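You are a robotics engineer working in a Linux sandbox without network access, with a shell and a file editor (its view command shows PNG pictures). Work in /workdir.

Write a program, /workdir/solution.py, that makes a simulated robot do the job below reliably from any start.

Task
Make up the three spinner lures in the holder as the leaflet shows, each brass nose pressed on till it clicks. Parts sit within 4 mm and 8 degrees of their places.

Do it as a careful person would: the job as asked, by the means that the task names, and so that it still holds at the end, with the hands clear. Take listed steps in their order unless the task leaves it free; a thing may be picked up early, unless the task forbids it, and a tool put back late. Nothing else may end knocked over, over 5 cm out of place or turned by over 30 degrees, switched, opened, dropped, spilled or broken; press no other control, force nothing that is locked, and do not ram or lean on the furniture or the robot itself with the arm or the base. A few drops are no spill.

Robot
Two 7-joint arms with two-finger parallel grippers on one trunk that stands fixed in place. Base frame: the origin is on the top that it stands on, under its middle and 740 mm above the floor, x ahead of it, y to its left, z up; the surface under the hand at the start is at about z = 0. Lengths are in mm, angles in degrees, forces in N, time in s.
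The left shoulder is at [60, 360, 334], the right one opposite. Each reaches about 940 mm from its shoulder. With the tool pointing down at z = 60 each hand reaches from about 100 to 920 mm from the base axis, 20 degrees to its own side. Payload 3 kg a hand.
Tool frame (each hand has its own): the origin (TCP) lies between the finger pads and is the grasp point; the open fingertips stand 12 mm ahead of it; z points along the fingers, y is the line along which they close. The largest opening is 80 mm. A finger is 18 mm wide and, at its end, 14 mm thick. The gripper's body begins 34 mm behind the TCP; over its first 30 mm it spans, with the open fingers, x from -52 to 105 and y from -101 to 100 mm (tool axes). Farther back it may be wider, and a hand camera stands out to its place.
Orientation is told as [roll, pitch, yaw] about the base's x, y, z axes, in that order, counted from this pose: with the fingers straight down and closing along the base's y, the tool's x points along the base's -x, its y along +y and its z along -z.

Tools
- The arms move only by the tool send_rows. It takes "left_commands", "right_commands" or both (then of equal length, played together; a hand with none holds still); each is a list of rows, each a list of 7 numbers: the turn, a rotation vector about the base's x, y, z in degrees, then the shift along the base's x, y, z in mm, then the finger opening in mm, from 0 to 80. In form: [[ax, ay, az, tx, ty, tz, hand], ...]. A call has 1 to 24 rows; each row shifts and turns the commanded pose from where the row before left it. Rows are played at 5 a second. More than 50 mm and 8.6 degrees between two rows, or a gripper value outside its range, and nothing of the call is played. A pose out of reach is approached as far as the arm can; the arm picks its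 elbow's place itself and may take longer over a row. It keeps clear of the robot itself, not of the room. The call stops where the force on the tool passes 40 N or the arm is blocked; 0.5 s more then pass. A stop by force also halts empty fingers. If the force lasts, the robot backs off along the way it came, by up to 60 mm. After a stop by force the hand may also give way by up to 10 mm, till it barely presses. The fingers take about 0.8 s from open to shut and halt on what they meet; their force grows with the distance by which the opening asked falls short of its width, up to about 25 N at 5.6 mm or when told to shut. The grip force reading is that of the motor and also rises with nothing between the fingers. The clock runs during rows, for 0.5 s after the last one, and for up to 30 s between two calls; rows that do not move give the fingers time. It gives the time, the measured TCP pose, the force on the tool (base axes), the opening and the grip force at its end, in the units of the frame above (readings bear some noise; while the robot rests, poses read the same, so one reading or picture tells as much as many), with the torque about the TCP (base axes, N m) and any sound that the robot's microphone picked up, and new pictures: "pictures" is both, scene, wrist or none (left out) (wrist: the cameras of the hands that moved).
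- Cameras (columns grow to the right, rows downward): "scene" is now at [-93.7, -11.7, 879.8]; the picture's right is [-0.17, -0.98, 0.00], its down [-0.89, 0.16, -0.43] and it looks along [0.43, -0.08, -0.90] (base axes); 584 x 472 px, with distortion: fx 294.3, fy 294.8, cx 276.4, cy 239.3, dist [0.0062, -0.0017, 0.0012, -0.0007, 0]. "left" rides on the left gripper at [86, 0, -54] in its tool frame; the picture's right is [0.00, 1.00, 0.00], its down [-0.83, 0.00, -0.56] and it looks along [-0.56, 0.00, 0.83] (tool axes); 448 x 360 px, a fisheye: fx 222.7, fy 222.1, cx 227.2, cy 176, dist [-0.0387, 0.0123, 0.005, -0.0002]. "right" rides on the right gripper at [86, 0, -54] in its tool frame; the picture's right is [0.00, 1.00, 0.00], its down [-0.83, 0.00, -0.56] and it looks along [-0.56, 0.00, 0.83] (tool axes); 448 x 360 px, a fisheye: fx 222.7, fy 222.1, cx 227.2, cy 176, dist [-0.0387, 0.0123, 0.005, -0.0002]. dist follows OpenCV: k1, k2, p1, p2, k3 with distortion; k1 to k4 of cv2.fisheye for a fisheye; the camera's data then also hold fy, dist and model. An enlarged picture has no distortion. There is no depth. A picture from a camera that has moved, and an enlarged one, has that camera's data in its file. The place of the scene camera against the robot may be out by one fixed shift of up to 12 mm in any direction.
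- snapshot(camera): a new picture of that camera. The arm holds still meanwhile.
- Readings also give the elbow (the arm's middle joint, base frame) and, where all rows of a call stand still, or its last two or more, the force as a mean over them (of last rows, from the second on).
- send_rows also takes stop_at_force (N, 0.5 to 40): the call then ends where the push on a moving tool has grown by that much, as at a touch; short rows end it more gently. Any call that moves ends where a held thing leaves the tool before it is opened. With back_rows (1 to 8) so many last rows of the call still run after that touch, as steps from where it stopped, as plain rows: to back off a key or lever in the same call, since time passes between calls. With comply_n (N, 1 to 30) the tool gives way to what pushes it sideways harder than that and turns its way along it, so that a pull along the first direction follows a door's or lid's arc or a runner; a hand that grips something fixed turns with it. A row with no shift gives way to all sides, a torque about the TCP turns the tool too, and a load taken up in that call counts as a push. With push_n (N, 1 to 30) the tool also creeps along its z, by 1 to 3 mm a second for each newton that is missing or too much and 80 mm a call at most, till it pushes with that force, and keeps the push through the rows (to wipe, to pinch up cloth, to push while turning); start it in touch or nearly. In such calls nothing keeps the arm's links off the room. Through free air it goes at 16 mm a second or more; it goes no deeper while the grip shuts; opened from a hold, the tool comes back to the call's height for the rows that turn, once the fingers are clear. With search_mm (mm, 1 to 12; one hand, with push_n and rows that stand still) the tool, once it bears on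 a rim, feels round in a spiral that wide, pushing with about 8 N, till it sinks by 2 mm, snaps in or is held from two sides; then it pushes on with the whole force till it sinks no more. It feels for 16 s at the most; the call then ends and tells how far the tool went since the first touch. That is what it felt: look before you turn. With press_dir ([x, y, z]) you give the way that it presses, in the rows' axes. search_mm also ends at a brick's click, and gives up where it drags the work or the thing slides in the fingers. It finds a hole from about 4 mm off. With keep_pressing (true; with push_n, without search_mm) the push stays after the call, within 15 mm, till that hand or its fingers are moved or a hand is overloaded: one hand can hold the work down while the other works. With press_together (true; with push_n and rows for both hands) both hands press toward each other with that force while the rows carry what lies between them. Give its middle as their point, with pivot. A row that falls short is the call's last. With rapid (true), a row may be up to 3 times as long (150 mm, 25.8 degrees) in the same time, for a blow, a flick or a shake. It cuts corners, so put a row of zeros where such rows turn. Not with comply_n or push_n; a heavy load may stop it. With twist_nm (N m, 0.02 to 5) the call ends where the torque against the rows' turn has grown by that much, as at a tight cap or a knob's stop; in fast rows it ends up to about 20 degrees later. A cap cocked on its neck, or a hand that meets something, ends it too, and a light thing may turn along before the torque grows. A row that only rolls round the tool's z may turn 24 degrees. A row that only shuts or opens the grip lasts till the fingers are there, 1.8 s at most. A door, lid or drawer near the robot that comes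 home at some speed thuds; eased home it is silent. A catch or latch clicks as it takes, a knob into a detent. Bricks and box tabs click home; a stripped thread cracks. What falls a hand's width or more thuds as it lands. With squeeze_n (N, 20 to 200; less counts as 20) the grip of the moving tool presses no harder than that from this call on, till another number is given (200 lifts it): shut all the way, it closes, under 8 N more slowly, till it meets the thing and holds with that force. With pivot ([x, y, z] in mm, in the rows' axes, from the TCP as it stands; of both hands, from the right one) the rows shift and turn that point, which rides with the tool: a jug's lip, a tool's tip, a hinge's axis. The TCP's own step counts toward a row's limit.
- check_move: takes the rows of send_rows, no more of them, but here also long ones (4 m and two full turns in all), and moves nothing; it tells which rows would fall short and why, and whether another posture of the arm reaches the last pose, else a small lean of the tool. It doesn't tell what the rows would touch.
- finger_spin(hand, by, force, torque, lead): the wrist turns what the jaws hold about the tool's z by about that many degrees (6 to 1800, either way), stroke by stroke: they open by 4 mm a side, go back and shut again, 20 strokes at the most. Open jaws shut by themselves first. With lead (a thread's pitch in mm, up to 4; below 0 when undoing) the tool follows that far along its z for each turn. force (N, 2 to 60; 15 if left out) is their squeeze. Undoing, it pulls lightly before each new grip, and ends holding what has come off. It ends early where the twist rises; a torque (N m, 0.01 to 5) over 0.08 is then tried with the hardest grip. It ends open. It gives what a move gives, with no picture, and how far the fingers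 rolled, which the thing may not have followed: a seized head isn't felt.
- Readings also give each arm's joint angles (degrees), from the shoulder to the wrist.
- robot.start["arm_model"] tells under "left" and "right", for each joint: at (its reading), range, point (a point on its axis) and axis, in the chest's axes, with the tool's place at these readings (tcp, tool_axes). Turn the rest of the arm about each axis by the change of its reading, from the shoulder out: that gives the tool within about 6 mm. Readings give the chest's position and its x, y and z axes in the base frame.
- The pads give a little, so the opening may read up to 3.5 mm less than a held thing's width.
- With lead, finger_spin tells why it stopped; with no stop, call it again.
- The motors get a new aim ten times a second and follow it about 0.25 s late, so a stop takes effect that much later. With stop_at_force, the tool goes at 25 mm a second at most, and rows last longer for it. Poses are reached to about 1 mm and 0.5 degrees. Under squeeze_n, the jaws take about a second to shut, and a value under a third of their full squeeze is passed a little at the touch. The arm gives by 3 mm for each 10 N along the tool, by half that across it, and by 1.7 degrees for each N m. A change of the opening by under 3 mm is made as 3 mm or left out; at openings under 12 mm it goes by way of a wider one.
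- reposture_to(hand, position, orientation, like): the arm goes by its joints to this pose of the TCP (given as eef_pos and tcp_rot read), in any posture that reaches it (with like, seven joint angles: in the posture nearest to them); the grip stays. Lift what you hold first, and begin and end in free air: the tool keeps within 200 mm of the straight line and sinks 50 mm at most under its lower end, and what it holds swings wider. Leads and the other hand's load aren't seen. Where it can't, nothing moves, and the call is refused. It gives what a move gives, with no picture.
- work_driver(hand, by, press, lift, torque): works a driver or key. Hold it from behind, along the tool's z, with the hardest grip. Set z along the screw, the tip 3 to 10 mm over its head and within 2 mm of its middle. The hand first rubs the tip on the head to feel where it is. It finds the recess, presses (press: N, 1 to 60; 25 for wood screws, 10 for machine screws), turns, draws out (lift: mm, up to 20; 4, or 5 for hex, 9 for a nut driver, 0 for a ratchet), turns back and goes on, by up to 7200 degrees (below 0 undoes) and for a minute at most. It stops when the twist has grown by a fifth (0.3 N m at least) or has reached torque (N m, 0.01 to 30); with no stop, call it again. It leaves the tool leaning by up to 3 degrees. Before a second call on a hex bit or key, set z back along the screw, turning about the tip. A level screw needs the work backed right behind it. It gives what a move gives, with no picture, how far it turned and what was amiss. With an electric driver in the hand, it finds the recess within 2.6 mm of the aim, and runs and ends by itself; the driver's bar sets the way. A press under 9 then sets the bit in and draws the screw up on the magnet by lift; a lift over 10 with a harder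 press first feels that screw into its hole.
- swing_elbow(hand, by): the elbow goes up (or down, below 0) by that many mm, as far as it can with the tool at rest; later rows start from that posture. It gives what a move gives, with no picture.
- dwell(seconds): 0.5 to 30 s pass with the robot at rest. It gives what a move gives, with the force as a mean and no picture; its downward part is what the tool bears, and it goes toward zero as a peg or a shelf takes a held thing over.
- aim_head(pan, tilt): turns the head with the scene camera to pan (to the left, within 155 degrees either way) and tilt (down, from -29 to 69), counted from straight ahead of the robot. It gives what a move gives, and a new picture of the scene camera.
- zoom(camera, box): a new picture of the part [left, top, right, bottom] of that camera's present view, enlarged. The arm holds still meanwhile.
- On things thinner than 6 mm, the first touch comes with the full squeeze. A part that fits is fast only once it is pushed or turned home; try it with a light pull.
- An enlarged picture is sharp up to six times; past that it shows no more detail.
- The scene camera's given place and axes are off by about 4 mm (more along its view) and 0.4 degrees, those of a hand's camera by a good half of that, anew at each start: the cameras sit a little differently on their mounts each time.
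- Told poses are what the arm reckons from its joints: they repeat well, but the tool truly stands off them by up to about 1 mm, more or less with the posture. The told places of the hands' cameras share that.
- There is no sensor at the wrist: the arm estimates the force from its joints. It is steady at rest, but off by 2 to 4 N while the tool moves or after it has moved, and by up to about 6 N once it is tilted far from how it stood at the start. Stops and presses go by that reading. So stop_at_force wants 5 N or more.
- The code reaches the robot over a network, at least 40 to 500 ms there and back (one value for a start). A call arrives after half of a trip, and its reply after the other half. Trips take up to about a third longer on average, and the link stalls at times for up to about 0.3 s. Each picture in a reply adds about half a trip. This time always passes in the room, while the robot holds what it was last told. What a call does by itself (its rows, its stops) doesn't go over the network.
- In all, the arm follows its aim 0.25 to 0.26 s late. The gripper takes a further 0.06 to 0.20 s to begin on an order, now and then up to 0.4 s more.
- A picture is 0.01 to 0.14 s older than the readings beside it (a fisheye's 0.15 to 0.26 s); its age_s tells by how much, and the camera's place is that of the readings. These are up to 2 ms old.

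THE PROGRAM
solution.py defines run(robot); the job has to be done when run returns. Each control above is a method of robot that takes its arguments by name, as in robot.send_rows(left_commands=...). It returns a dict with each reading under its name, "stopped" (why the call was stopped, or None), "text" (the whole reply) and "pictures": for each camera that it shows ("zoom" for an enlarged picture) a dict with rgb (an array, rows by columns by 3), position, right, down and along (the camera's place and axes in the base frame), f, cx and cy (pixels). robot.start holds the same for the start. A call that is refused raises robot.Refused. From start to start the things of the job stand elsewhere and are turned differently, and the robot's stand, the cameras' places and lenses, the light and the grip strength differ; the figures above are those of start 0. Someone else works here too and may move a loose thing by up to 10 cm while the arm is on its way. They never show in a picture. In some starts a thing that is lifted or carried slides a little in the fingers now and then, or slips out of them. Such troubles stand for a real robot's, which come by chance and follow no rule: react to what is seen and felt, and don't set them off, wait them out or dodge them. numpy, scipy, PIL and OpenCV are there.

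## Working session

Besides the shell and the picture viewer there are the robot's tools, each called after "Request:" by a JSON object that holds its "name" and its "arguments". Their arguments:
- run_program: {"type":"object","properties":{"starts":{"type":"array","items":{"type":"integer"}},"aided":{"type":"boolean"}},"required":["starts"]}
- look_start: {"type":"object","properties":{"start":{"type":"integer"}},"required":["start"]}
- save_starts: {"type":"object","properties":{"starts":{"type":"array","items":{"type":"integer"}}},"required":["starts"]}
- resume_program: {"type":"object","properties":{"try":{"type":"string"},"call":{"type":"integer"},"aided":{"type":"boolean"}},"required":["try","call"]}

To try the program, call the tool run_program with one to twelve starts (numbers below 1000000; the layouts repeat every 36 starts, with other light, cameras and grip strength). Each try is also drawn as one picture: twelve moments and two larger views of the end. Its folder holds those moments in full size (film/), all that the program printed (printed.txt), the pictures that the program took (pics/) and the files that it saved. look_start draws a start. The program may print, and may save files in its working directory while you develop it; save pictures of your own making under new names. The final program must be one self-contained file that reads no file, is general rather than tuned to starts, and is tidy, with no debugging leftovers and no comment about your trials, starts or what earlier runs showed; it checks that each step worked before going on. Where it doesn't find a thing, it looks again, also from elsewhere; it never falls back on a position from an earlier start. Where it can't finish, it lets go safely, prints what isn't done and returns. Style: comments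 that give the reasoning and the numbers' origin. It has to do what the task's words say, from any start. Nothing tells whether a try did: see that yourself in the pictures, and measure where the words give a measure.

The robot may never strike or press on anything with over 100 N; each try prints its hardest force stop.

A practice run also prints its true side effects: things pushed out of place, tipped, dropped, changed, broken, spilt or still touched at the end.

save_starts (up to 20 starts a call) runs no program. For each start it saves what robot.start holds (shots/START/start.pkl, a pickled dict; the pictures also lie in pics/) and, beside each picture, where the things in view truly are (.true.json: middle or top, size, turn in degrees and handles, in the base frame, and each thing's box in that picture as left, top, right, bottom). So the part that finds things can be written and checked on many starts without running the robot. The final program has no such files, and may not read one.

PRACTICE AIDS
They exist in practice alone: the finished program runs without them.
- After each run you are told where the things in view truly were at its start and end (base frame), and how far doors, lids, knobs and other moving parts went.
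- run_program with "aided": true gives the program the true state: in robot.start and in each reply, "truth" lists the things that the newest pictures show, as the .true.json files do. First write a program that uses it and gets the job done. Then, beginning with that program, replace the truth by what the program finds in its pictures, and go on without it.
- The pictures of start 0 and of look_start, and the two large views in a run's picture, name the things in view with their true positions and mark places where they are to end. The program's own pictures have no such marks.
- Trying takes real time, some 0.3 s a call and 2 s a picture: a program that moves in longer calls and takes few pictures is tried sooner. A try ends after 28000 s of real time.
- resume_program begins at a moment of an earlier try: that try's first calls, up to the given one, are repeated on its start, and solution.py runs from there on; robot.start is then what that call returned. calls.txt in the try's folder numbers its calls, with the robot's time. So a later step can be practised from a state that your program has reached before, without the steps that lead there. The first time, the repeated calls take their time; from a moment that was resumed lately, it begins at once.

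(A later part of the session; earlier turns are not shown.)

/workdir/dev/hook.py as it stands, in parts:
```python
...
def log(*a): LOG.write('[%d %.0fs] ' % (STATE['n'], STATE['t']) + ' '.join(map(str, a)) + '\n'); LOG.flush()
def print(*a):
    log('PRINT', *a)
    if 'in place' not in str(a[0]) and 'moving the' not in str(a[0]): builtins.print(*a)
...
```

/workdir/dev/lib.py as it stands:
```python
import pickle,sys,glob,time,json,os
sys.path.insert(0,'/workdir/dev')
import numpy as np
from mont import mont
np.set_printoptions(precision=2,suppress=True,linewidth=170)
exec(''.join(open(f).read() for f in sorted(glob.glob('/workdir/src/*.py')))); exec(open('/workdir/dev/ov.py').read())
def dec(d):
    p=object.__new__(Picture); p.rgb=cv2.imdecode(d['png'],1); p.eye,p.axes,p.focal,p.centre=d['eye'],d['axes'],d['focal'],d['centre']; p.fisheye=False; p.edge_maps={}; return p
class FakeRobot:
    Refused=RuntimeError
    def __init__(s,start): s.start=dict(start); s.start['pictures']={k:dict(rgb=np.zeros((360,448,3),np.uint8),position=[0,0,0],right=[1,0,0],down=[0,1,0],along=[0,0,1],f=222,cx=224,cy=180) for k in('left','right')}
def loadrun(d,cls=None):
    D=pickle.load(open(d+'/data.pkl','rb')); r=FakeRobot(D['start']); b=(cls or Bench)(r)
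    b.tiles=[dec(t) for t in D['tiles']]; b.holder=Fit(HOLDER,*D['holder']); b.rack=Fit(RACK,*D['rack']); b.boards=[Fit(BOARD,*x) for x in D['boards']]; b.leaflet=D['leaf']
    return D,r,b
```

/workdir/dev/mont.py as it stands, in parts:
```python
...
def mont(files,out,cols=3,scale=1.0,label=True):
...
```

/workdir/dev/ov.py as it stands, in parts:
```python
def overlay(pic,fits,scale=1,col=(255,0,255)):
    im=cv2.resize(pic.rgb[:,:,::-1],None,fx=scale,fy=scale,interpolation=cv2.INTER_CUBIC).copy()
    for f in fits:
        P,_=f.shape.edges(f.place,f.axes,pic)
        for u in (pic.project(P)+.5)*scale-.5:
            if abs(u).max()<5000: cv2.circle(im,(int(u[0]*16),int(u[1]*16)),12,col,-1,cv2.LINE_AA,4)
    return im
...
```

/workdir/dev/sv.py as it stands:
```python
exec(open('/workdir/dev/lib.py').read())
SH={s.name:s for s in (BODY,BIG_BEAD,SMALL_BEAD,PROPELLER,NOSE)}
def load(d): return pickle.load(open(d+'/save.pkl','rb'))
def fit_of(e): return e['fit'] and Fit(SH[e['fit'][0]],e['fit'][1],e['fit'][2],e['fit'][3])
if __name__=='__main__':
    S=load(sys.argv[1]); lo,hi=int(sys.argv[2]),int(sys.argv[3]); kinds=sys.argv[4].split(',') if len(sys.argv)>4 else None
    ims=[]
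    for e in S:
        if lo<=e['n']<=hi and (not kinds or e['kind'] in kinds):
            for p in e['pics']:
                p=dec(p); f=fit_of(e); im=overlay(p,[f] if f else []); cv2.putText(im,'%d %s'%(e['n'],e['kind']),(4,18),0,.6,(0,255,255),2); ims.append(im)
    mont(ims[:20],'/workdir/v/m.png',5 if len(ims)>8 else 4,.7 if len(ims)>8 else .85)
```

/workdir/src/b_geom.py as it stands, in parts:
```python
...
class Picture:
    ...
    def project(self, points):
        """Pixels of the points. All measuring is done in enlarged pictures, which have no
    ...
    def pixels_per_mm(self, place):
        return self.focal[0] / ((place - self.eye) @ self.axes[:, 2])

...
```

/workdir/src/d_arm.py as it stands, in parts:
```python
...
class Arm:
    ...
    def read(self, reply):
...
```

```bash
cd /workdir; for r in 181 187 188 194 197 199; do echo == $r; grep -A7 " drag " runs/022_start$r/log.txt | grep -v "PRINT moving\|^--" | sed 's/share [0-9.]* //; s/stopped in row/row/; s/the force on the tool changed.*\[(/[(/; s/| (.*) by/by/; s/ q \[.*//' | cut -c1-200; done | head -150
```

```text
== 181
[443 733s]  drag gold propeller at [105.86  -2.88   0.  ] tilt 0.0 yaw -134 by [22.  82.1  0. ] left cost 50 room 8.4 yaw -15 tilt 45 at [107.81  -3.53  24.85]
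[449 746s]    stopped: row 10 (left hand): [('left', [108.4, -3.3, 24.9], [1.1, 1.4, 2.3])]
[450 748s]     loaded aim [108.4  -3.3  23.7] at [108.3  -3.3  24.8] F [0.3 2.3 5.2] gap 0.0
[452 755s]     loaded aim [130.4  78.8  23.7] at [131.8  77.9  25. ] F [ 0.8 -0.2  4.3] gap 0.0
[453 758s]   dragged to [130.95  77.95   5.  ]
[453 758s]  choose True (22.8, 'left cost 37 room 15.0 yaw -134 tilt -12 at [130.95  77.95  15.11]
[460 769s]  inspect left nw [148.  37.] gold propeller at [126.58  71.57   0.  ] tilt 0.0 yaw 46 | ('gold propeller', array([ 0.58, -0.43,  0.  ]), 0) 3s
[460 769s]  choose True (22.8, 'left cost 45 room 15.0 yaw -134 tilt -12 at [126.58  71.57  15.11]
== 187
[199 412s]  drag orange big bead at [ 318.13 -244.04    7.8 ] tilt 90.0 yaw 30 by [-42.5  -73.61   0.  ] left cost 31 room 4.4 yaw -45 tilt 0 at [ 309.85 -242.83   27.6 ]
[205 427s]    stopped: row 10 (left hand): [('left', [309.4, -243.0, 26.9], [0.6, -1.2, 0.1])]
[206 428s]     loaded aim [ 309.4 -243.    25.7] at [ 309.9 -242.7   27.1] F [ 0.2 -2.5  2.6] gap 0.0
[208 436s]     loaded aim [ 266.9  -316.61   25.7 ] at [ 265.6 -315.    26.4] F [ 0.3  1.4 -0.2] gap 0.0
[209 440s]   dragged to [ 269.83 -308.22    7.8 ]
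[212 449s]    travel: the left arm refuses the way [  68.   28.    4.   99.   -2.   53. -108.] [  73.   47.   -0.   89.    0.   44. -108.]
[213 453s]    travel: the left arm refuses the way [  71.   21.    0.   90.   -0.   69. -109.] [69. 46.  0. 92. 22. 42. 82.]
[219 463s]  inspect left nw [-27. 409.] None 2s
[248 528s]  drag orange big bead at [ 303.19 -242.01    7.79] tilt 90.0 yaw 42 by [-22.  -82.1   0. ] left cost 11 room 8.9 yaw -225 tilt 0 at [ 307.84 -247.23   27.59]
[252 540s]    stopped: row 10 (left hand): [('left', [307.7, -247.5, 27.2], [-1.1, -1.0, 1.7])]
[253 541s]     loaded aim [ 307.7 -247.5   26. ] at [ 307.7 -247.7   27.1] F [-1.2 -0.5  4.2] gap 0.0
[255 549s]     loaded aim [ 285.7 -329.6   26. ] at [ 284.2 -328.1   26.1] F [0.3 0.  0.7] gap 0.0
[256 553s]   dragged to [ 283.09 -326.21    7.79]
[261 560s]  inspect left nw [-30. 431.] None 1s
[261 560s] PRINT the big bead is no longer where it was
[262 562s] SWEEP 1
== 188
[664 1049s]  drag brass nose at [408.06 170.55   6.35] tilt 90.0 yaw 98 by [-38.89 -38.89   0.  ] left cost 31 room 15.0 yaw -225 tilt -24 at [398.74 171.76  27.32]
[668 1060s]    stopped: row 9 (left hand): [('left', [398.8, 171.5, 27.4], [-0.4, -4.0, 0.3])]
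[669 1061s]     loaded aim [398.8 171.5  26.2] at [398.9 171.2  27.3] F [-1.1 -3.3  2.7] gap 0.0
[670 1066s]     loaded aim [359.91 132.61  26.2 ] at [361.1 134.   25.8] F [-1.6 -2.5 -3.1] gap 0.0
[671 1069s]   dragged to [360.42 132.36   6.35]
[681 1083s]  inspect right nw [161. 348.] None 2s
[681 1083s] PRINT the nose is no longer where it was
[682 1087s]  choose True None 0s
== 194
[162 283s]  drag yellow small bead at [ 327.57 -247.72    0.  ] tilt 0.0 yaw -0 by [-60.1 -60.1   0. ] left cost 26 room 4.8 yaw -135 tilt 0 at [ 324.17 -251.25   23.  ]
[169 298s]    stopped: row 9 (left hand): [('left', [324.7, -252.4, 23.3], [-0.7, 0.9, 2.3])]
[170 299s]     loaded aim [ 324.7 -252.4   22.1] at [ 324.1 -251.8   23.3] F [0.5 0.1 4.5] gap 0.0
[172 306s]     loaded aim [ 264.6 -312.5   22.1] at [ 263.2 -312.3   22. ] F [3. 2. 0.] gap 0.0
[173 309s]   dragged to [ 265.5  -309.06    5.5 ]
[178 315s]  inspect left nw [-31. 406.] None 1s
[178 315s] PRINT the small bead is no longer where it was
[179 318s] SWEEP 1
[200 360s]  drag yellow small bead at [ 324.79 -250.4     3.71] tilt 50.1 yaw -119 by [-42.5  -73.61   0.  ] left cost 17 room 10.2 yaw -45 tilt 0 at [ 317.25 -259.07   26.49]
[204 370s]    stopped: row 11 (left hand): [('left', [317.8, -259.5, 25.2], [1.3, 1.6, 1.5])]
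[205 371s]     loaded aim [ 317.8 -259.5   24. ] at [ 317.8 -259.5   25.1] F [1.1 2.2 3.5] gap 0.0
[207 379s]     loaded aim [ 275.3  -333.11   24.  ] at [ 274.1 -332.3   24.1] F [ 0.7  1.8 -0.9] gap 0.0
[208 382s]   dragged to [ 278.37 -325.65    7.24]
[213 387s]  inspect left nw [-33. 427.] None 1s
[213 387s] PRINT the small bead is no longer where it was
[214 389s] SWEEP 1
[496 827s]  drag gold propeller at [ 125.98 -197.67    0.  ] tilt 0.0 yaw 6 by [14.24 53.13  0.  ] left cost 11 room 15.0 yaw -120 tilt 0 at [ 126.12 -197.65   22.  ]
[502 840s]    stopped: row 9 (left hand): [('left', [126.5, -198.0, 22.5], [0.2, -0.7, 0.5])]
[503 841s]     loaded aim [ 126.5 -198.    21.3] at [ 126.5 -198.1   22.5] F [0.1 0.  2.7] gap 0.0
[504 846s]     loaded aim [ 140.74 -144.87   21.3 ] at [ 139.3 -145.1   21.4] F [ 0.5  1.5 -0.4] gap 0.0
[505 849s]   dragged to [ 137.96 -144.42    5.  ]
[505 849s]  choose True (22.8, 'left cost 10 room 15.0 yaw 6 tilt -0 at [ 137.96 -144.42   13.5 ]
[510 855s]  inspect left nw [ -5. 200.] None 1s
[510 855s] PRINT the propeller is no longer where it was
== 197
[192 328s]  drag orange big bead at [ 326.09 -150.26    0.  ] tilt 0.0 yaw -0 by [-60.1  60.1   0. ] left cost 40 room 6.6 yaw -135 tilt 24 at [ 328.62 -147.9    28.62]
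[196 336s]    stopped: row 9 (left hand): [('left', [328.4, -147.9, 29.0], [1.5, -1.1, 1.3])]
[197 338s]     loaded aim [ 328.4 -147.9   27.8] at [ 328.4 -148.1   29. ] F [ 1.4 -0.4  5.1] gap 0.0
[199 345s]     loaded aim [268.3 -87.8  27.8] at [268.3 -86.7  27.7] F [ 1.6 -0.6 -0.4] gap 0.0
[200 347s]   dragged to [264.87 -88.46   7.  ]
[205 352s]  inspect left nw [125. 250.] None 1s
[205 352s] PRINT the big bead is no longer where it was
[206 354s] SWEEP 1
[485 774s]  drag gold propeller at [116.35 -38.81   0.  ] tilt 0.0 yaw 78 by [55.  0.  0.] left cost 37 room 9.2 yaw -180 tilt -24 at [113.04 -38.68  24.62]
[491 786s]    stopped: row 8 (left hand): [('left', [113.1, -38.8, 25.2], [0.5, 0.2, 0.7])]
[492 787s]     loaded aim [113.1 -38.8  24. ] at [113.1 -38.9  25.1] F [0.  0.9 3.6] gap 0.0
[493 792s]     loaded aim [168.1 -38.8  24. ] at [168.7 -38.8  23.6] F [-0.1 -0.7  0.2] gap 0.0
[494 795s]   dragged to [172.01 -38.74   5.  ]
[494 795s]  choose False (54.6, 'right cost 50 room 4.5 yaw -192 tilt -24 at [172.01 -38.74  16.12]
[504 811s]  inspect right nw [ 94. 149.] None 2s
[504 811s] PRINT the propeller is no longer where it was
[639 1030s]  drag gold propeller at [112.42 -37.33   0.  ] tilt 0.0 yaw 72 by [55.  0.  0.] left cost 45 room 5.3 yaw -180 tilt -24 at [109.12 -37.2   24.62]
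[645 1044s]    stopped: row 9 (left hand): [('left', [110.6, -36.8, 25.0], [1.5, 1.2, 2.5])]
[646 1045s]     loaded aim [110.6 -36.8  23.8] at [110.6 -36.8  24.9] F [0.9 1.7 5.2] gap 0.0
[647 1049s]     loaded aim [165.6 -36.8  23.8] at [165.2 -37.   23.5] F [-0.2 -0.7 -0.1] gap 0.0
[648 1052s]   dragged to [168.   -37.33   5.  ]
[648 1052s]  choose False (54.6, 'right cost 50 room 4.7 yaw -18 tilt 24 at [168.   -37.33  16.12]
[658 1067s]  inspect right nw [ 92. 145.] None 2s
[658 1067s] PRINT the propeller is no longer where it was
[683 1111s]  drag gold propeller at [111.87 -37.37   0.  ] tilt 0.0 yaw 71 by [55.  0.  0.] right cost 52 room 4.8 yaw -180 tilt -24 at [108.57 -37.24  24.62]
[689 1125s]    stopped: row 9 (right hand): [('right', [108.0, -37.5, 25.1], [0.3, -1.3, 0.2])]
[690 1126s]     loaded aim [108.  -37.5  23.9] at [108.  -37.5  25. ] F [-0.2 -1.7  3. ] gap 0.0
[691 1131s]     loaded aim [163.  -37.5  23.9] at [163.  -36.8  23.2] F [-1.6 -0.9  1. ] gap 0.0
[692 1134s]   dragged to [167.1  -36.33   5.  ]
[692 1134s]  choose False (54.6, 'right cost 51 room 4.5 yaw -19 tilt 24 at [167.1  -36.33  16.12]
[698 1143s]  inspect right nw [ 92. 144.] None 1s
[698 1143s] PRINT the propeller is no longer where it was
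[719 1181s]  drag gold propeller at [116.29 -36.84   0.  ] tilt 0.0 yaw 72 by [55.  0.  0.] left cost 51 room 3.9 yaw -195 tilt -24 at [113.11 -35.84  24.62]
[725 1193s]    stopped: row 7 (left hand): [('left', [113.7, -35.4, 25.4], [-0.4, 0.9, 2.0])]
[726 1194s]     loaded aim [113.7 -35.4  24.2] at [113.7 -35.5  25.3] F [-0.7  1.7  4.4] gap 0.0
[727 1199s]     loaded aim [168.7 -35.4  24.2] at [168.9 -36.1  23.1] F [-0.4  1.7  0.1] gap 0.0
[728 1201s]   dragged to [172.58 -37.4    5.  ]
[728 1201s]  choose False (48.6, 'left cost 64 room 4.0 yaw -198 tilt 0 at [172.58 -37.4   13.5 ]
[733 1206s]  inspect left nw [ 96. 148.] None 2s
[733 1206s] PRINT the propeller is no longer where it was
[753 1242s]  drag gold propeller at [116.68 -37.49   0.  ] tilt 0.0 yaw 70 by [55.  0.  0.] right cost 55 room 4.5 yaw -195 tilt -24 at [113.5  -36.49  24.62]
[759 1255s]    stopped: row 8 (right hand): [('right', [113.3, -36.1, 24.9], [0.5, -0.4, 2.0])]
[760 1256s]     loaded aim [113.3 -36.1  23.7] at [113.3 -36.   24.8] F [ 0.  -0.8  5.2] gap 0.0
[761 1261s]     loaded aim [168.3 -36.1  23.7] at [168.6 -36.3  23.5] F [-1.2 -0.9 -0.3] gap 0.0
[762 1264s]   dragged to [171.58 -37.7    5.  ]
[762 1264s]  choose False (48.6, 'right cost 67 room 4.0 yaw -200 tilt 12 at [171.58 -37.7   15.11]
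[768 1271s]  inspect right nw [ 95. 148.] None 1s
[768 1271s] PRINT the propeller is no longer where it was
[787 1302s]  drag gold propeller at [117.69 -35.52   0.  ] tilt 0.0 yaw 70 by [55.  0.  0.] left cost 47 room 4.6 yaw -195 tilt -24 at [114.51 -34.53  24.62]
[794 1319s]    stopped: row 9 (left hand): [('left', [116.1, -34.2, 25.0], [2.3, 1.0, 1.0])]
[795 1320s]     loaded aim [116.1 -34.2  23.8] at [116.1 -34.2  24.9] F [1.7 1.6 3.5] gap 0.0
[796 1325s]     loaded aim [171.1 -34.2  23.8] at [170.5 -34.4  23.5] F [-0.4  0.1 -0.3] gap 0.0
[797 1328s]   dragged to [173.28 -35.7    5.  ]
[797 1328s]  choose False (24.8, 'left cost 36 room 5.0 yaw -210 tilt 36 at [ 260.38 -163.15   16.5 ]
[804 1337s]  inspect left nw [ 69. 299.] black small bead at [ 259.68 -163.39    0.  ] tilt 0.0 yaw -0 | ('small black bead', array([ 0.68,  0.61, -0.5 ]), 0) 1s
[804 1337s]  choose False (24.8, 'left cost 34 room 5.6 yaw -210 tilt 36 at [ 259.68 -163.39   16.5 ]
== 199
[174 322s]  drag brass nose at [ 306.29 -254.5     6.35] tilt 90.0 yaw -97 by [-60.1 -60.1   0. ] left cost 7 room 15.0 yaw -135 tilt 0 at [ 313.3  -255.31   24.7 ]
[178 333s]    stopped: row 10 (left hand): [('left', [313.6, -255.6, 25.2], [1.0, -1.7, 1.6])]
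[179 334s]     loaded aim [ 313.6 -255.6   24. ] at [ 313.6 -255.9   25.2] F [ 0.6 -2.4  3.6] gap 0.0
[181 342s]     loaded aim [ 253.5 -315.7   24. ] at [ 252.7 -316.2   24.1] F [0.1 0.3 1. ] gap 0.0
[182 345s]   dragged to [ 254.82 -317.65    6.35]
[182 345s]    travel: the left arm refuses the way [ 51.  52.  29.  87. -31.  49. -44.] [  70.   52.   -0.   80.   17.   55. -121.]
[182 345s]    travel: the left arm refuses the way [ 51.  52.  29.  87. -31.  49. -44.] [70. 52.  0. 80. 17. 55. 59.]
[182 345s]    travel: the left arm refuses the way [ 51.  52.  29.  87. -31.  49. -44.] [ 72.  43.  -0. 102.  59.  26.  79.]
```

```bash
cd /workdir; cat > dev/lg.sh <<'E'
#!/bin/sh
# usage: lg.sh RUN lo hi
awk -v lo=$2 -v hi=$3 '{n=substr($1,2)+0; if(n>=lo && n<=hi) print}' /workdir/runs/$1/log.txt | sed 's/share //; s/stopped in row/row/; s/ ([a-z]* hand): the force on the tool changed.*\[(/ [(/; s/array(//g; s/  */ /g; s/\[ /[/g; s/\.0* / /g' | cut -c1-${4:-190}
E
chmod +x dev/lg.sh; dev/lg.sh 022_start188 540 760 | grep -v "choose True None"
```

```text
[541 866s] in hand black small bead 0.83 at [391.45 259.14 106.51] tilt 1.6 yaw -90 | ('small black bead', [-0.66, -2.96, -1.99]), 0) moved [0.02 1.63 1.3 ] gap 11.4 fitted
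[546 876s] let go at [389.7 261 86.3] F [-0.8 1.4 2.4] gap 11.4 tilt 0 part [390.85 259.84 70.91] tilt 2
[552 882s] upright black small bead 0.86 at [390.79 260.72 70.19] tilt 0.4 yaw -90 | ('small black bead', [1.75, -1.27, -0.31]), 0)
[552 882s] PRINT yellow lure: black small bead in place
[552 882s] choose True (24.8, 'right cost 31 room 4.9 yaw -225 tilt -24 at [144.02 237.36 16.12] q [82 33 -0 118 56 23 -105.]') 1s
[558 889s] inspect right nw [-66 270.] white small bead 0.82 at [143.96 237.52 0 ] tilt 0 yaw 0 | ('small white bead', [0.96, -0.48, -0.5 ]), 0) 1s
[558 889s] choose True (24.8, 'right cost 31 room 4.9 yaw -225 tilt -24 at [143.96 237.52 16.12] q [82 33 -0 118 56 23 -104.]') 0s
[558 889s] pick small bead 24.8 right cost 31 room 4.9 yaw -225 tilt -24 at [143.96 237.52 16.12] q [82 33 -0 118 56 23 -104.]
[565 902s] gap 11.2 held [6.89 0.01 14.99]
[572 911s] up 0.7
[572 911s] entry [0.07 -0.46 72 ] right [61 46 3 77 -7 80 -189.] tilt -24
[574 912s] in hand white small bead 0.69 at [349.42 218.08 108.25] tilt 2 yaw 120 | ('small white bead', [2.37, 0.9 , 0.74]), 0) moved [-0.34 1.71 -0.67] gap 11.2 fitted
[578 918s] stopped: row 7 [('right', [346.4, 218.1, 112.1], [0.8, 3.3, -0.1])]
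[582 927s] let go at [345 215.8 87.5] F [0 1.5 2.7] gap 11.2 tilt -24 part [346.72 215.68 71.75] tilt 2
[588 933s] upright None
[593 938s] upright None
[593 938s] PRINT the small bead is not to be seen on the green lure
[599 944s] upright None
[604 949s] upright None
[604 949s] PRINT the small bead is not to be seen on the green lure
[605 951s] SWEEP 0
[605 951s] SURVEY
[624 974s] inspect left nw [164 401.] brass nose 0.79 at [408.16 170.41 6.35] tilt 90 yaw 98 | ('brass nose', [0.86, 0.62, 0.35]), 89) 6s
[633 991s] inspect right nw [201 64.] None 5s
[633 991s] SWEEP 15
[645 1012s] inspect left nw [102 576.] None 2s
[654 1025s] inspect right nw [120 408.] white small bead 0.81 at [363.61 200.93 27.56] tilt 47.9 yaw 60 | ('small white bead', [0.38, -0.39, 1.25]), 127) 4s
[664 1049s] inspect left nw [162 401.] brass nose 0.83 at [408.06 170.55 6.35] tilt 90 yaw 98 | ('brass nose', [0.76, 0.7 , 0.35]), 89) 2s
[664 1049s] drag brass nose 0.83 at [408.06 170.55 6.35] tilt 90 yaw 98 | ('brass nose', [0.76, 0.7 , 0.35]), 89) by [-38.89 -38.89 0 ] left cost 31 room 15 yaw -225 tilt -24 at [398.74 171.
[668 1060s] stopped: row 9 [('left', [398.8, 171.5, 27.4], [-0.4, -4.0, 0.3])]
[669 1061s] loaded aim [398.8 171.5 26.2] at [398.9 171.2 27.3] F [-1.1 -3.3 2.7] gap 0.0
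[670 1066s] loaded aim [359.91 132.61 26.2 ] at [361.1 134 25.8] F [-1.6 -2.5 -3.1] gap 0.0
[671 1069s] dragged to [360.42 132.36 6.35]
[681 1083s] inspect right nw [161 348.] None 2s
[681 1083s] PRINT the nose is no longer where it was
[682 1087s] PRINT no room to take the white small bead
[683 1089s] PRINT no room to take the white small bead
[683 1089s] PRINT no room to take the white small bead
[683 1089s] PRINT no room to take the white small bead
[683 1089s] PRINT no room to take the white small bead
[683 1089s] PRINT no room to take the white small bead
[683 1089s] PRINT no room to take the white small bead
[683 1089s] choose True (24.8, 'left cost 20 room 10.7 yaw -255 tilt 24 at [545.44 282.46 28.12] q [9 20 -0 137 62 25 55.]') 1s
[692 1104s] inspect left nw [186 585.] yellow small bead 0.99 at [545.38 282.81 12 ] tilt 0 yaw -1 | ('small yellow bead', [-0.62, 0.81, -0.5 ]), 0) 1s
[692 1104s] choose True (24.8, 'left cost 20 room 10.4 yaw -255 tilt 24 at [545.38 282.81 28.12] q [9 20 -0 137 62 25 55.]') 1s
[692 1104s] pick small bead 24.8 left cost 20 room 10.4 yaw -255 tilt 24 at [545.38 282.81 28.12] q [9 20 -0 137 62 25 55.]
[698 1116s] gap 11.2 held [-6.58 0.01 14.69]
[704 1123s] up 0.65
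[704 1123s] entry [-0.46 1.08 72 ] left [35 -3 -1 156 -5 50 -5.] tilt 24
[706 1124s] in hand yellow small bead 0.88 at [305.1 176.4 107.61] tilt 1.1 yaw -150 | ('small yellow bead', [0.18, 0.32, -0.9 ]), 0) moved [-0.22 0.51 0.55] gap 11.2 fitted
[711 1134s] let go at [303.8 176.4 88 ] F [-2.3 -3.6 -0.1] gap 11.2 tilt 24 part [304.1 176.8 71.31] tilt 1
[717 1140s] upright yellow small bead 0.78 at [303.63 177.34 71.46] tilt 0.8 yaw -150 | ('small yellow bead', [-0.33, 0.4 , 0.96]), 0)
[717 1140s] PRINT blue lure: yellow small bead in place
[717 1140s] choose False (np.float64(38.849999999999994), 'right cost 32 room 5.8 yaw -26 tilt 0 at [503.51 131.92 13.5 ] q [48 42 -0 100 0 38 74.]') 1s
[727 1155s] inspect right nw [264 446.] brass nose 0.83 at [499.07 118.22 6.33] tilt 90 yaw -25 | ('brass nose', [1.66, -1.57, -0.67]), 90) 1s
[727 1155s] choose False (np.float64(38.849999999999994), 'right cost 30 room 6.6 yaw -25 tilt 0 at [504.66 130.43 13.5 ] q [48 42 -0 100 0 38 72.]') 0s
[727 1155s] pick nose 38.849999999999994 right cost 30 room 6.6 yaw -25 tilt 0 at [504.66 130.43 13.5 ] q [48 42 -0 100 0 38 72.]
[735 1169s] gap 26.6 held [-0.57 -13.42 7.47]
[741 1184s] let go at [225.9 30.4 26 ] F [0.4 1.1 0.7] gap 26.6 tilt -0 part [214.02 36.66 18.5 ] tilt 90
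[743 1187s] choose False (24.7, 'right cost 19 room 15 yaw -210 tilt -30 at [223.96 30.87 28.39] q [62 15 -0 145 61 35 -144.]') 1s
[748 1192s] inspect right nw [135 180.] brass nose 0.73 at [214.14 35.62 18.34] tilt 90 yaw 57 | ('brass nose', [0.37, -0.73, 0.34]), 90) 2s
[748 1192s] choose False (24.7, 'right cost 19 room 15 yaw -213 tilt -30 at [223.76 29.32 28.39] q [62 15 -0 146 64 34 -144.]') 0s
[748 1192s] pick nose 24.7 right cost 19 room 15 yaw -213 tilt -30 at [223.76 29.32 28.39] q [62 15 -0 146 64 34 -144.]
[756 1207s] gap 12.1 held [-5.63 0.01 14.33]
[760 1219s] let go at [229.4 25 28.7] F [-0.8 -0.9 0.8] gap 12.1 tilt 50 part [224.26 30.24 15.16] tilt 10
```

```bash
cd /workdir; rm -f v/m.png; sed -n 575,586p runs/022_start188/calls.txt | cut -c1-260; python dev/sv.py runs/022_start188 570 594
```

```text
575 913.9 s send_rows
576 915.0 s send_rows
577 916.2 s send_rows
578 918.1 s send_rows
579 919.3 s send_rows
580 920.5 s send_rows
581 923.6 s send_rows
582 926.6 s send_rows
583 928.0 s send_rows
584 929.9 s send_rows
585 931.1 s send_rows
586 931.2 s zoom
```

View /workdir/v/m.png

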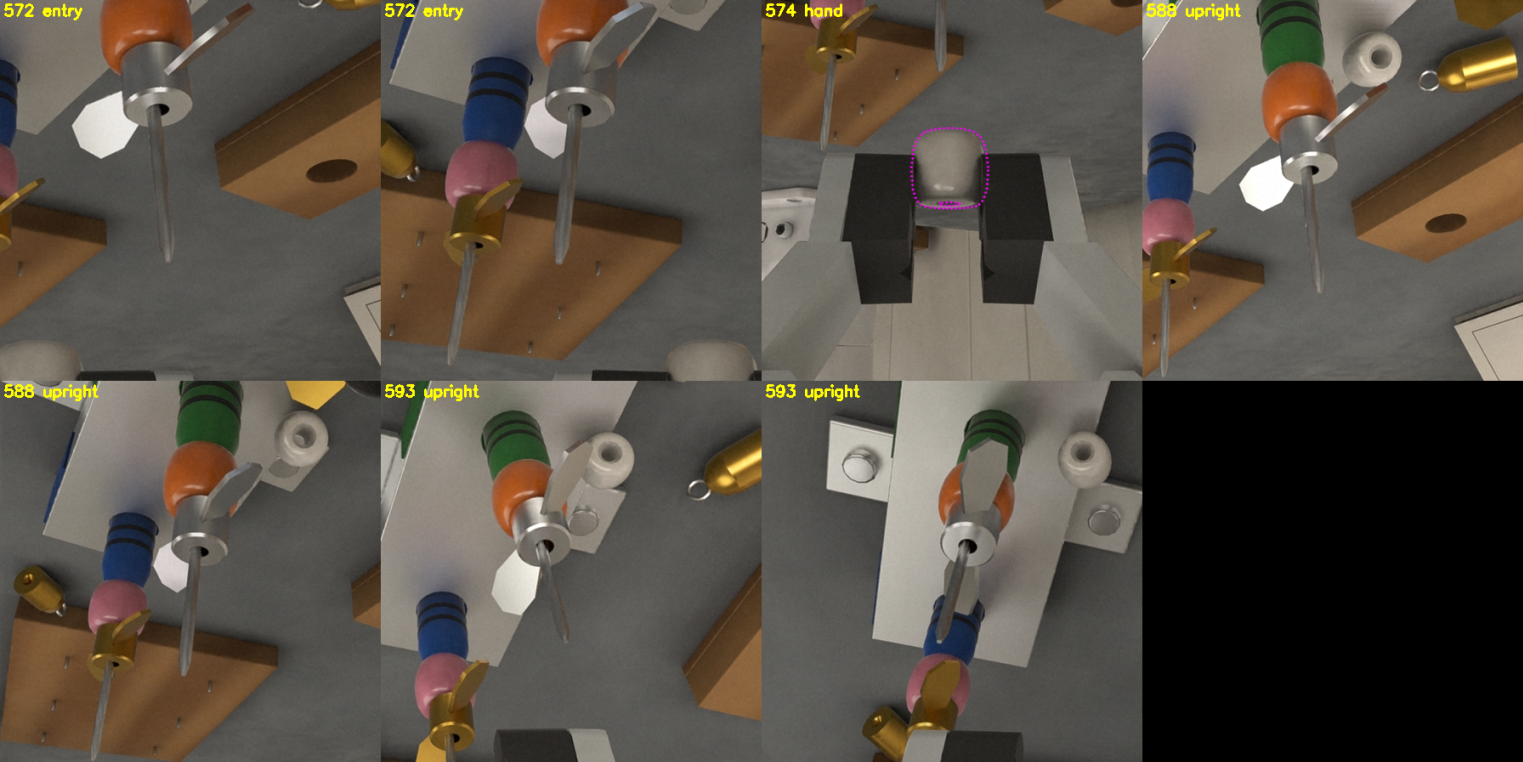

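```bash
cd /workdir; cat > dev/st.py <<'E'
import re,glob,sys,numpy as np
np.set_printoptions(precision=1,suppress=True,linewidth=170)
def vec(s): return np.array([float(x) for x in re.findall(r'-?\d+\.?\d*(?:e-?\d+)?',s)])
rows=[]
for f in sorted(glob.glob('runs/%s/log.txt'%sys.argv[1])):
    L=open(f).read().split('\n'); holes=None; cur=None
    for l in L:
        if ' lures [' in l: holes=[vec(x) for x in re.findall(r'array\((\[.*?\])\)',l)]
        if '  entry' in l and 'None' not in l:
            m=re.search(r'entry (\[.*?\]) (\w+) (\[.*?\]) tilt (-?\d+)',l); cur=dict(run=f[5:17],n=l.split()[0][1:],e=vec(m[1]),arm=m[2],q=vec(m[3]),tilt=int(m[4]),stops=[])
        elif cur and 'in hand' in l:
            cur['name']=l.split('in hand')[1].split('share')[0].strip(); cur['moved']=vec(re.search(r'moved (\[.*?\])',l)[1]); cur['at']=vec(re.search(r' at (\[.*?\])',l)[1]); cur['pt']=float(re.search(r'tilt (\S+)',l)[1])
        elif cur and 'stopped' in l: cur['stops'].append(vec(l.split("', [")[1])[:3])
        elif cur and 'let go' in l and 'at' in cur:
            p=vec(re.search(r'part (\[.*?\])',l)[1]); t=vec(re.search(r'let go at (\[.*?\])',l)[1]); h=min(holes,key=lambda h:np.linalg.norm(h[:2]-p[:2])); d=(p-h-cur['e'])[:2]
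            hi=[s for s in cur['stops'] if s[2]-t[2]>8]
            print(cur['run'],cur['n'].rjust(4),cur['name'].ljust(18),cur['arm'].ljust(5),'tilt%4d'%cur['tilt'],'pt %.0f'%cur['pt'],'entry',cur['e'][:2],'moved',cur['moved'],'letgo-entry',d,'%.1f'%np.linalg.norm(d),'pecks',len(hi),[((s-t)[:2]+d).round(1).tolist() for s in hi]); cur=None
E
python dev/st.py '022_*' | cut -c5-200
```

```text
start180  228 yellow body        left  tilt   0 pt 2 entry [-0.1  0. ] moved [-1.5  0.1 -0.4] letgo-entry [-1.6  1.1] 2.0 pecks 1 [[-0.4, 0.2]]
start180  259 green body         left  tilt   0 pt 0 entry [-0.2  0.2] moved [-0.1  0.3 -2.8] letgo-entry [-0.1  0.2] 0.2 pecks 0 []
start180  292 blue body          left  tilt   0 pt 0 entry [-0.5 -0.1] moved [-0.   0.1  0.2] letgo-entry [-0.8  1.1] 1.4 pecks 1 [[0.2, 0.7]]
start180  333 red big bead       left  tilt -12 pt 0 entry [-0.9  0.4] moved [-0.2 -0.4 -0.8] letgo-entry [0.6 0.3] 0.7 pecks 0 []
start180  368 orange big bead    left  tilt -24 pt 1 entry [0.7 0.8] moved [-0.8  0.8 -1.6] letgo-entry [-0.2 -0.1] 0.2 pecks 0 []
start180  400 pink big bead      left  tilt   0 pt 1 entry [-0.5  0.2] moved [ 0.1 -0.1  0.4] letgo-entry [-0.5  0.6] 0.8 pecks 0 []
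start180  435 gold propeller     left  tilt  12 pt 0 entry [-0.4 -0.1] moved [ 0.3 -0.1 -1.6] letgo-entry [ 0.2 -0.1] 0.2 pecks 0 []
start180  466 silver propeller   left  tilt -12 pt 0 entry [ 0.4 -0.1] moved [-0.1 -0.  -0.3] letgo-entry [-0.1  0.1] 0.2 pecks 0 []
start180  570 gold propeller     left  tilt  12 pt 1 entry [-0.3  0.3] moved [-0.1 -0.1  1.2] letgo-entry [0.5 0.2] 0.5 pecks 0 []
start180  620 black small bead   left  tilt -12 pt 0 entry [-0.7 -0.3] moved [-0.2 -0.1 -0.5] letgo-entry [-0.4  0.1] 0.4 pecks 0 []
start180  651 white small bead   left  tilt   0 pt 0 entry [0.  0.5] moved [ 0.   0.3 -0.5] letgo-entry [-0.3 -0.1] 0.3 pecks 0 []
start180  708 yellow small bead  left  tilt -12 pt 2 entry [-0.5 -0.1] moved [-0.2  0.2 -0.4] letgo-entry [0.2 0.1] 0.2 pecks 0 []
start180  769 brass nose         left  tilt -12 pt 0 entry [-0.5 -0.5] moved [-0.  -0.2 -0.4] letgo-entry [-0.3  0.1] 0.3 pecks 0 []
start180  852 brass nose         left  tilt -24 pt 0 entry [0.1 0.3] moved [-0.3  0.9 -0.6] letgo-entry [0.5 1.1] 1.2 pecks 0 []
start180  937 brass nose         left  tilt -24 pt 0 entry [0.  0.1] moved [-0.4  0.8 -0.8] letgo-entry [ 1.1 -0.1] 1.1 pecks 0 []
start181  160 yellow body        left  tilt   0 pt 2 entry [-0.1 -0. ] moved [-1.5  0.1 -0.1] letgo-entry [-0.1  0.4] 0.4 pecks 0 []
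start181  189 green body         left  tilt   0 pt 0 entry [-0.1  0. ] moved [-0.   0.3 -2.3] letgo-entry [-0.6  0.2] 0.7 pecks 0 []
start181  221 blue body          left  tilt   0 pt 2 entry [ 0.2 -0. ] moved [-1.5  0.8  0.1] letgo-entry [-0.  -1.5] 1.5 pecks 1 [[-0.2, -0.4]]
start181  260 red big bead       right tilt  24 pt 1 entry [-2.1  0.3] moved [-0.2  1.1  0.1] letgo-entry [0.1 1.1] 1.1 pecks 0 []
start181  298 orange big bead    left  tilt   0 pt 0 entry [-0.2  0.2] moved [-0.  -0.1  0.2] letgo-entry [-0.9 -0. ] 0.9 pecks 0 []
start181  333 pink big bead      right tilt  24 pt 1 entry [-1.9  0.5] moved [-0.1  0.   0.2] letgo-entry [0.1 0.2] 0.2 pecks 0 []
start181  370 gold propeller     left  tilt  12 pt 1 entry [ 0.6 -0.7] moved [ 0.2  0.  -0.7] letgo-entry [0.  0.3] 0.3 pecks 0 []
start181  402 silver propeller   left  tilt  24 pt 0 entry [ 0.5 -0.3] moved [ 0.3 -0.2 -0.4] letgo-entry [0.5 0.9] 1.0 pecks 0 []
start181  475 gold propeller     left  tilt -12 pt 0 entry [ 0.6 -0.2] moved [-0.1 -0.2 -0.4] letgo-entry [ 0.3 -0.1] 0.3 pecks 0 []
start181  508 black small bead   left  tilt -12 pt 0 entry [ 0.6 -0.8] moved [-0.  -0.1  0. ] letgo-entry [-0.3 -0.1] 0.3 pecks 0 []
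start181  542 white small bead   right tilt  24 pt 1 entry [-2.2  0.5] moved [-0.6  0.6  1.7] letgo-entry [0.5 0.4] 0.6 pecks 0 []
start181  576 yellow small bead  left  tilt -12 pt 1 entry [-0.1  0.3] moved [-0.2  0.3 -0.5] letgo-entry [0.  0.3] 0.3 pecks 0 []
start181  660 brass nose         left  tilt -12 pt 0 entry [-0.1 -0.2] moved [-0.   0.6 -0.1] letgo-entry [1.1 0.1] 1.1 pecks 0 []
start181  820 brass nose         left  tilt -24 pt 0 entry [0.6 0.1] moved [-0.1  0.4 -0.4] letgo-entry [ 0.2 -0.1] 0.2 pecks 0 []
start183  503 yellow body        left  tilt   0 pt 2 entry [0.2 0.1] moved [-1.5  0.3 -0.3] letgo-entry [-1.3  1.1] 1.7 pecks 1 [[-0.7, 0.1]]
start183  536 green body         left  tilt   0 pt 0 entry [0.1 0.3] moved [-0.1  0.3 -3.1] letgo-entry [0.3 0.2] 0.3 pecks 0 []
start183  567 blue body          left  tilt   0 pt 0 entry [0. 0.] moved [-0.1  0.5 -2.9] letgo-entry [-0.2 -0.6] 0.6 pecks 0 []
start183  604 red big bead       left  tilt   0 pt 0 entry [-0.3  0.1] moved [-0.1  0.3 -0.8] letgo-entry [-0.1  0. ] 0.1 pecks 0 []
start183  639 orange big bead    left  tilt  12 pt 1 entry [0.8 0.1] moved [-0.  -0.5 -0.4] letgo-entry [0.7 0.1] 0.7 pecks 0 []
start183  720 pink big bead      right tilt -24 pt 1 entry [-1.1  1. ] moved [-0.2 -0.4 -0.5] letgo-entry [ 0.  -0.6] 0.7 pecks 0 []
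start183  779 gold propeller     left  tilt  12 pt 1 entry [ 0.4 -0.5] moved [ 0.1 -0.5 -0.1] letgo-entry [-0.5 -0.5] 0.7 pecks 0 []
start183  845 silver propeller   left  tilt  12 pt 1 entry [0.8 0. ] moved [ 0.1 -0.7 -0.1] letgo-entry [-0.1  0.4] 0.5 pecks 0 []
start183  879 gold propeller     left  tilt  12 pt 0 entry [ 0.1 -1. ] moved [-0.   0.6  0.3] letgo-entry [0.2 0.3] 0.3 pecks 0 []
start183  913 black small bead   left  tilt -24 pt 2 entry [ 0.2 -0.5] moved [-0.5  0.7 -1. ] letgo-entry [ 0.3 -0.5] 0.6 pecks 0 []
start183  948 white small bead   right tilt -24 pt 1 entry [-0.1  1.9] moved [ 0.1 -1.9  0.2] letgo-entry [0.4 0.4] 0.5 pecks 0 []
start183  985 yellow small bead  left  tilt   0 pt 0 entry [-0.1 -0.5] moved [-0.1  0.8 -1.6] letgo-entry [ 0.4 -0.5] 0.6 pecks 0 []
start187  352 yellow body        right tilt -24 pt 2 entry [ 1.6 -0.8] moved [-1.1  0.5  1.3] letgo-entry [-2.4 -2.9] 3.8 pecks 7 [[-0.5, -0.2], [-1.7, -1.6], [0.1, 1.2], [-0.7, -2.8], [-1.3, 1.1]
start187  423 green body         left  tilt -12 pt 4 entry [0.1 0.2] moved [-2.8  0.2  0.8] letgo-entry [-0.4  2.6] 2.7 pecks 7 [[-0.7, -0.1], [-0.5, 1.7], [0.2, -1.8], [-1.0, 1.0], [1.7, -0.6], [
start187  490 blue body          right tilt -24 pt 0 entry [ 1.2 -0.6] moved [-0.5 -0.1 -1. ] letgo-entry [-1. -0.] 1.0 pecks 0 []
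start187  523 red big bead       right tilt -24 pt 0 entry [ 1.6 -0.2] moved [-0.   1.1 -0.1] letgo-entry [-0.4  0.4] 0.6 pecks 0 []
start187  728 pink big bead      right tilt -12 pt 0 entry [ 1.7 -0.1] moved [ 0.2 -0.2  0.4] letgo-entry [ 0.8 -0.7] 1.1 pecks 0 []
start187  763 gold propeller     left  tilt  12 pt 0 entry [-0.6  0.8] moved [ 0.2  0.1 -1. ] letgo-entry [0.4 0.5] 0.7 pecks 0 []
start187  798 gold propeller     left  tilt -12 pt 0 entry [0.1 0.2] moved [-0.1  0.3 -0.3] letgo-entry [-0.3 -0.8] 0.9 pecks 0 []
start187  830 black small bead   left  tilt -24 pt 1 entry [0.6 0.6] moved [ 0.  -0.4  0.1] letgo-entry [-0.5 -1.1] 1.2 pecks 1 [[1.3, -0.1]]
start187  869 yellow small bead  left  tilt  24 pt 3 entry [-0.   0.4] moved [ 1.2 -0.5 -3. ] letgo-entry [ 0.2 -0.2] 0.3 pecks 0 []
start187  932 brass nose         left  tilt -12 pt 0 entry [0.3 0.4] moved [0.1 0.3 0.3] letgo-entry [-0.2  0.5] 0.5 pecks 0 []
start188  199 yellow body        right tilt   0 pt 2 entry [-0.2 -0. ] moved [-1.5  1.7 -0.3] letgo-entry [ 0.  -0.8] 0.8 pecks 0 []
start188  228 green body         right tilt   0 pt 0 entry [ 0.2 -0.1] moved [-0.1  1.3 -3. ] letgo-entry [-0.1  0.1] 0.2 pecks 0 []
start188  263 blue body          right tilt   0 pt 0 entry [ 0.4 -0.4] moved [-0.1  1.5  0.4] letgo-entry [0.9 1. ] 1.4 pecks 2 [[-0.8, -0.5], [-1.6, -1.0]]
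start188  310 red big bead       left  tilt -24 pt 0 entry [-0.9  2.1] moved [-0.1 -0.6 -0.2] letgo-entry [-0. -0.] 0.1 pecks 0 []
start188  346 orange big bead    right tilt -12 pt 0 entry [ 0.5 -0.1] moved [ 0.1 -1.3  0.4] letgo-entry [-0.1 -0. ] 0.1 pecks 0 []
start188  382 pink big bead      right tilt -12 pt 0 entry [ 0.1 -0.2] moved [-0.3 -1.1 -1. ] letgo-entry [0.4 0.3] 0.5 pecks 0 []
start188  416 gold propeller     left  tilt -24 pt 1 entry [-0.8  1.9] moved [-0.2 -0.2 -0.5] letgo-entry [-0.2  0.3] 0.3 pecks 0 []
start188  452 silver propeller   right tilt -12 pt 1 entry [ 0.5 -0.2] moved [-0.1  1.6 -0.2] letgo-entry [ 0.2 -0.3] 0.3 pecks 0 []
start188  506 gold propeller     right tilt  12 pt 1 entry [-0.2 -0.2] moved [ 0.1 -1.2 -0.2] letgo-entry [ 0.3 -0.3] 0.5 pecks 0 []
start188  539 black small bead   right tilt   0 pt 2 entry [ 0.2 -0.1] moved [0.  1.6 1.3] letgo-entry [ 0.5 -0.6] 0.8 pecks 0 []
start188  572 white small bead   right tilt -24 pt 2 entry [ 0.1 -0.5] moved [-0.3  1.7 -0.7] letgo-entry [-0.9 -2.1] 2.3 pecks 1 [[0.5, 0.1]]
start188  704 yellow small bead  left  tilt  24 pt 1 entry [-0.5  1.1] moved [-0.2  0.5  0.6] letgo-entry [-0.4 -0.3] 0.5 pecks 0 []
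start188  784 brass nose         right tilt -12 pt 0 entry [0.4 0.6] moved [-0.  -1.4 -0.1] letgo-entry [-0.1 -0.1] 0.1 pecks 0 []
start188  858 brass nose         right tilt -12 pt 1 entry [-0.3 -0.9] moved [-0.3  1.3 -1. ] letgo-entry [0.3 0.4] 0.5 pecks 0 []
start194  304 yellow body        left  tilt   0 pt 2 entry [-0.1  0.1] moved [-1.5  0.6  0.6] letgo-entry [-1.2  0.3] 1.2 pecks 0 []
start194  335 green body         left  tilt   0 pt 2 entry [0.1 0.2] moved [-1.5  0.3  1.4] letgo-entry [-0.8  1.7] 1.9 pecks 1 [[-0.2, 0.1]]
start194  370 blue body          left  tilt   0 pt 0 entry [0.3 0.2] moved [-0.1  0.8 -2. ] letgo-entry [-0.   0.3] 0.3 pecks 0 []
start194  404 red big bead       left  tilt  12 pt 0 entry [-0.3 -0.6] moved [-0.2  0.3  0.2] letgo-entry [-0.3 -0.9] 1.0 pecks 0 []
start194  439 orange big bead    left  tilt   0 pt 1 entry [ 0.1 -0.2] moved [-0.1  1.1 -1.6] letgo-entry [-0.3  0.1] 0.3 pecks 0 []
start194  476 pink big bead      left  tilt -12 pt 0 entry [ 0.7 -0.1] moved [-0.2  0.7 -0.7] letgo-entry [ 0.  -0.1] 0.1 pecks 0 []
start194  533 gold propeller     left  tilt -12 pt 1 entry [-0.1 -0.8] moved [-0.   0.5 -0. ] letgo-entry [ 0.5 -0.1] 0.5 pecks 0 []
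start194  568 silver propeller   right tilt  12 pt 0 entry [1.8 1. ] moved [ 0.3  1.1 -1.5] letgo-entry [0.3 0. ] 0.3 pecks 0 []
start194  669 gold propeller     right tilt  24 pt 0 entry [1.6 1.4] moved [ 0.5  1.3 -1. ] letgo-entry [0.  0.4] 0.4 pecks 0 []
start194  701 black small bead   right tilt -24 pt 1 entry [1.4 0.2] moved [-0.1 -0.9 -0.3] letgo-entry [0.2 0.7] 0.8 pecks 0 []
start194  734 white small bead   right tilt -24 pt 1 entry [1.4 0.6] moved [-0.5 -1.8 -1. ] letgo-entry [0.2 0.1] 0.2 pecks 0 []
start194  772 yellow small bead  left  tilt -12 pt 0 entry [0.6 0.2] moved [-0.2  0.7 -0.7] letgo-entry [-0.1  0.1] 0.2 pecks 0 []
start197  265 yellow body        left  tilt   0 pt 2 entry [-0.2  0.2] moved [-1.5 -0.   1. ] letgo-entry [-0.4  2.6] 2.6 pecks 1 [[-0.0, 0.7]]
start197  300 green body         left  tilt   0 pt 2 entry [-0.2  0.2] moved [-1.5  0.   0.7] letgo-entry [-1.1  1.5] 1.9 pecks 1 [[-0.1, -0.4]]
start197  336 blue body          left  tilt   0 pt 2 entry [-0.6  0.2] moved [-1.5 -0.2  1.2] letgo-entry [-1.   1.5] 1.8 pecks 1 [[-0.4, 0.3]]
start197  377 red big bead       left  tilt -12 pt 0 entry [0.5 0.2] moved [0.1 0.4 0.5] letgo-entry [ 0.2 -0. ] 0.2 pecks 0 []
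start197  429 orange big bead    left  tilt  12 pt 1 entry [0.  0.1] moved [-0.1 -0.5  0.1] letgo-entry [-0.2  0.4] 0.4 pecks 0 []
start197  463 pink big bead      right tilt  12 pt 1 entry [ 0.2 -0.3] moved [ 0.   0.7 -0.4] letgo-entry [ 0.5 -0.3] 0.6 pecks 0 []
start197  530 gold propeller     left  tilt  12 pt 0 entry [0.8 0.2] moved [-0.1  0.2  0.4] letgo-entry [-0.1  0.6] 0.6 pecks 0 []
start197  587 silver propeller   right tilt -12 pt 1 entry [-0.2 -0.6] moved [-0.1 -0.2 -0.4] letgo-entry [ 0.2 -0.1] 0.2 pecks 0 []
start197  835 black small bead   left  tilt -12 pt 1 entry [0.7 0.6] moved [-0. -0.  0.] letgo-entry [-0.1 -0. ] 0.1 pecks 0 []
start197  869 white small bead   right tilt -24 pt 2 entry [ 1.  -1.1] moved [-0.3  0.6 -0.6] letgo-entry [-0.7 -0.1] 0.8 pecks 0 []
start197  908 brass nose         left  tilt   0 pt 0 entry [0.4 0.6] moved [-0.  -0.3 -0.8] letgo-entry [ 0.3 -0.1] 0.3 pecks 0 []
start197  950 brass nose         left  tilt   0 pt 0 entry [-0.4  0.2] moved [ 0.  -0.5 -0.5] letgo-entry [0.3 0. ] 0.3 pecks 0 []
start199  282 yellow body        left  tilt   0 pt 0 entry [ 0. -0.] moved [-0.1  1.  -3.2] letgo-entry [ 0.9 -0.1] 0.9 pecks 0 []
start199  313 green body         left  tilt   0 pt 2 entry [-0.   0.1] moved [-1.4  0.7  1.2] letgo-entry [-0.9  1.7] 1.9 pecks 1 [[-0.9, -0.1]]
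start199  349 blue body          left  tilt   0 pt 0 entry [0.1 0. ] moved [-0.1  1.  -2.9] letgo-entry [-0.2  0.1] 0.2 pecks 0 []
start199  384 red big bead       left  tilt   0 pt 0 entry [0.2 0.5] moved [-0.1  1.1 -0.6] letgo-entry [0.2 0.4] 0.4 pecks 0 []
start199  421 orange big bead    left  tilt   0 pt 1 entry [-0.3  0.1] moved [-0.1  1.2 -1.1] letgo-entry [-0.  -0.3] 0.4 pecks 0 []
start199  456 pink big bead      right tilt -24 pt 0 entry [0.3 0.6] moved [-0.4 -0.5 -0.8] letgo-entry [ 0.4 -0.5] 0.6 pecks 0 []
start199  492 gold propeller     left  tilt -12 pt 1 entry [0.1 0.6] moved [-0.1  1.  -0.2] letgo-entry [-0.8  0.4] 0.9 pecks 0 []
start199  527 silver propeller   right tilt  12 pt 1 entry [1.2 1. ] moved [-0.   0.8  0.6] letgo-entry [-0.2  0.6] 0.6 pecks 0 []
start199  564 gold propeller     left  tilt  12 pt 0 entry [-0.2 -0.4] moved [ 0.2  1.1 -0.8] letgo-entry [-0.7 -0.4] 0.8 pecks 0 []
start199  599 black small bead   left  tilt   0 pt 1 entry [ 0.8 -0.1] moved [-0.1  1.  -0.3] letgo-entry [-0.1  0.4] 0.4 pecks 0 []
start199  636 white small bead   right tilt -24 pt 1 entry [0.9 0.9] moved [-0.3 -0.1 -0.7] letgo-entry [ 0. -0.] 0.0 pecks 0 []
start199 1047 brass nose         left  tilt -24 pt 0 entry [0.2 1.4] moved [-0.2  0.9 -0.6] letgo-entry [-0.1  0.1] 0.1 pecks 0 []
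start199 1123 brass nose         left  tilt -24 pt 1 entry [-0.3 -0.1] moved [-0.   0.9 -0.2] letgo-entry [-0.2 -1.1] 1.1 pecks 0 []
```

```bash
cd /workdir; rm -f v/m.png; cat > dev/t21.py <<'E'
exec(open('/workdir/dev/sv.py').read().split("if __name__")[0])
S=load('runs/022_start188'); ims=[]
for e in S:
    if e['n']==572 and e['kind']=='entry':
        E=e['entry']; print(E,e['hole'],[(t['name'],t['centre'],t['tilt']) for t in e['truth'] if 'green' in t['name'] or 'silver' in t['name'] or 'white' in t['name']])
    if e['n'] in(572,574,588) and e['kind'] in('entry','hand','upright') and not(e['n']==572 and e['kind']=='upright'):
        for p in e['pics']:
            p=dec(p); f=fit_of(e); im=overlay(p,[f] if f else [],2)
            u=(p.project(E)+.5)*2; cv2.drawMarker(im,(int(u[0]),int(u[1])),(0,255,0),0,14,1); ims.append(im); print(e['n'],p.eye,p.pixels_per_mm(E))
mont(ims,'v/m.png',3,.8)
E
python dev/t21.py
```

```text
[347.6  217.83  96.  ] [347.53 218.29  24.  ] [('green lure body', [347.0, 219.0, 51.0], 0), ('silver propeller', [347.0, 219.0, 65.0], 0), ('small white bead', [367.0, 211.0, 113.0], 0)]
572 [355.15 319.82 138.47] 8.203793823311447
572 [393.95 309.32 137.87] 8.262245014352358
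574 [374.55 315.02 137.87] 6.443638573946231
588 [353.46 317.42 138.77] 6.671137205751203
588 [391.75 307.22 138.87] 6.747478372650368
```

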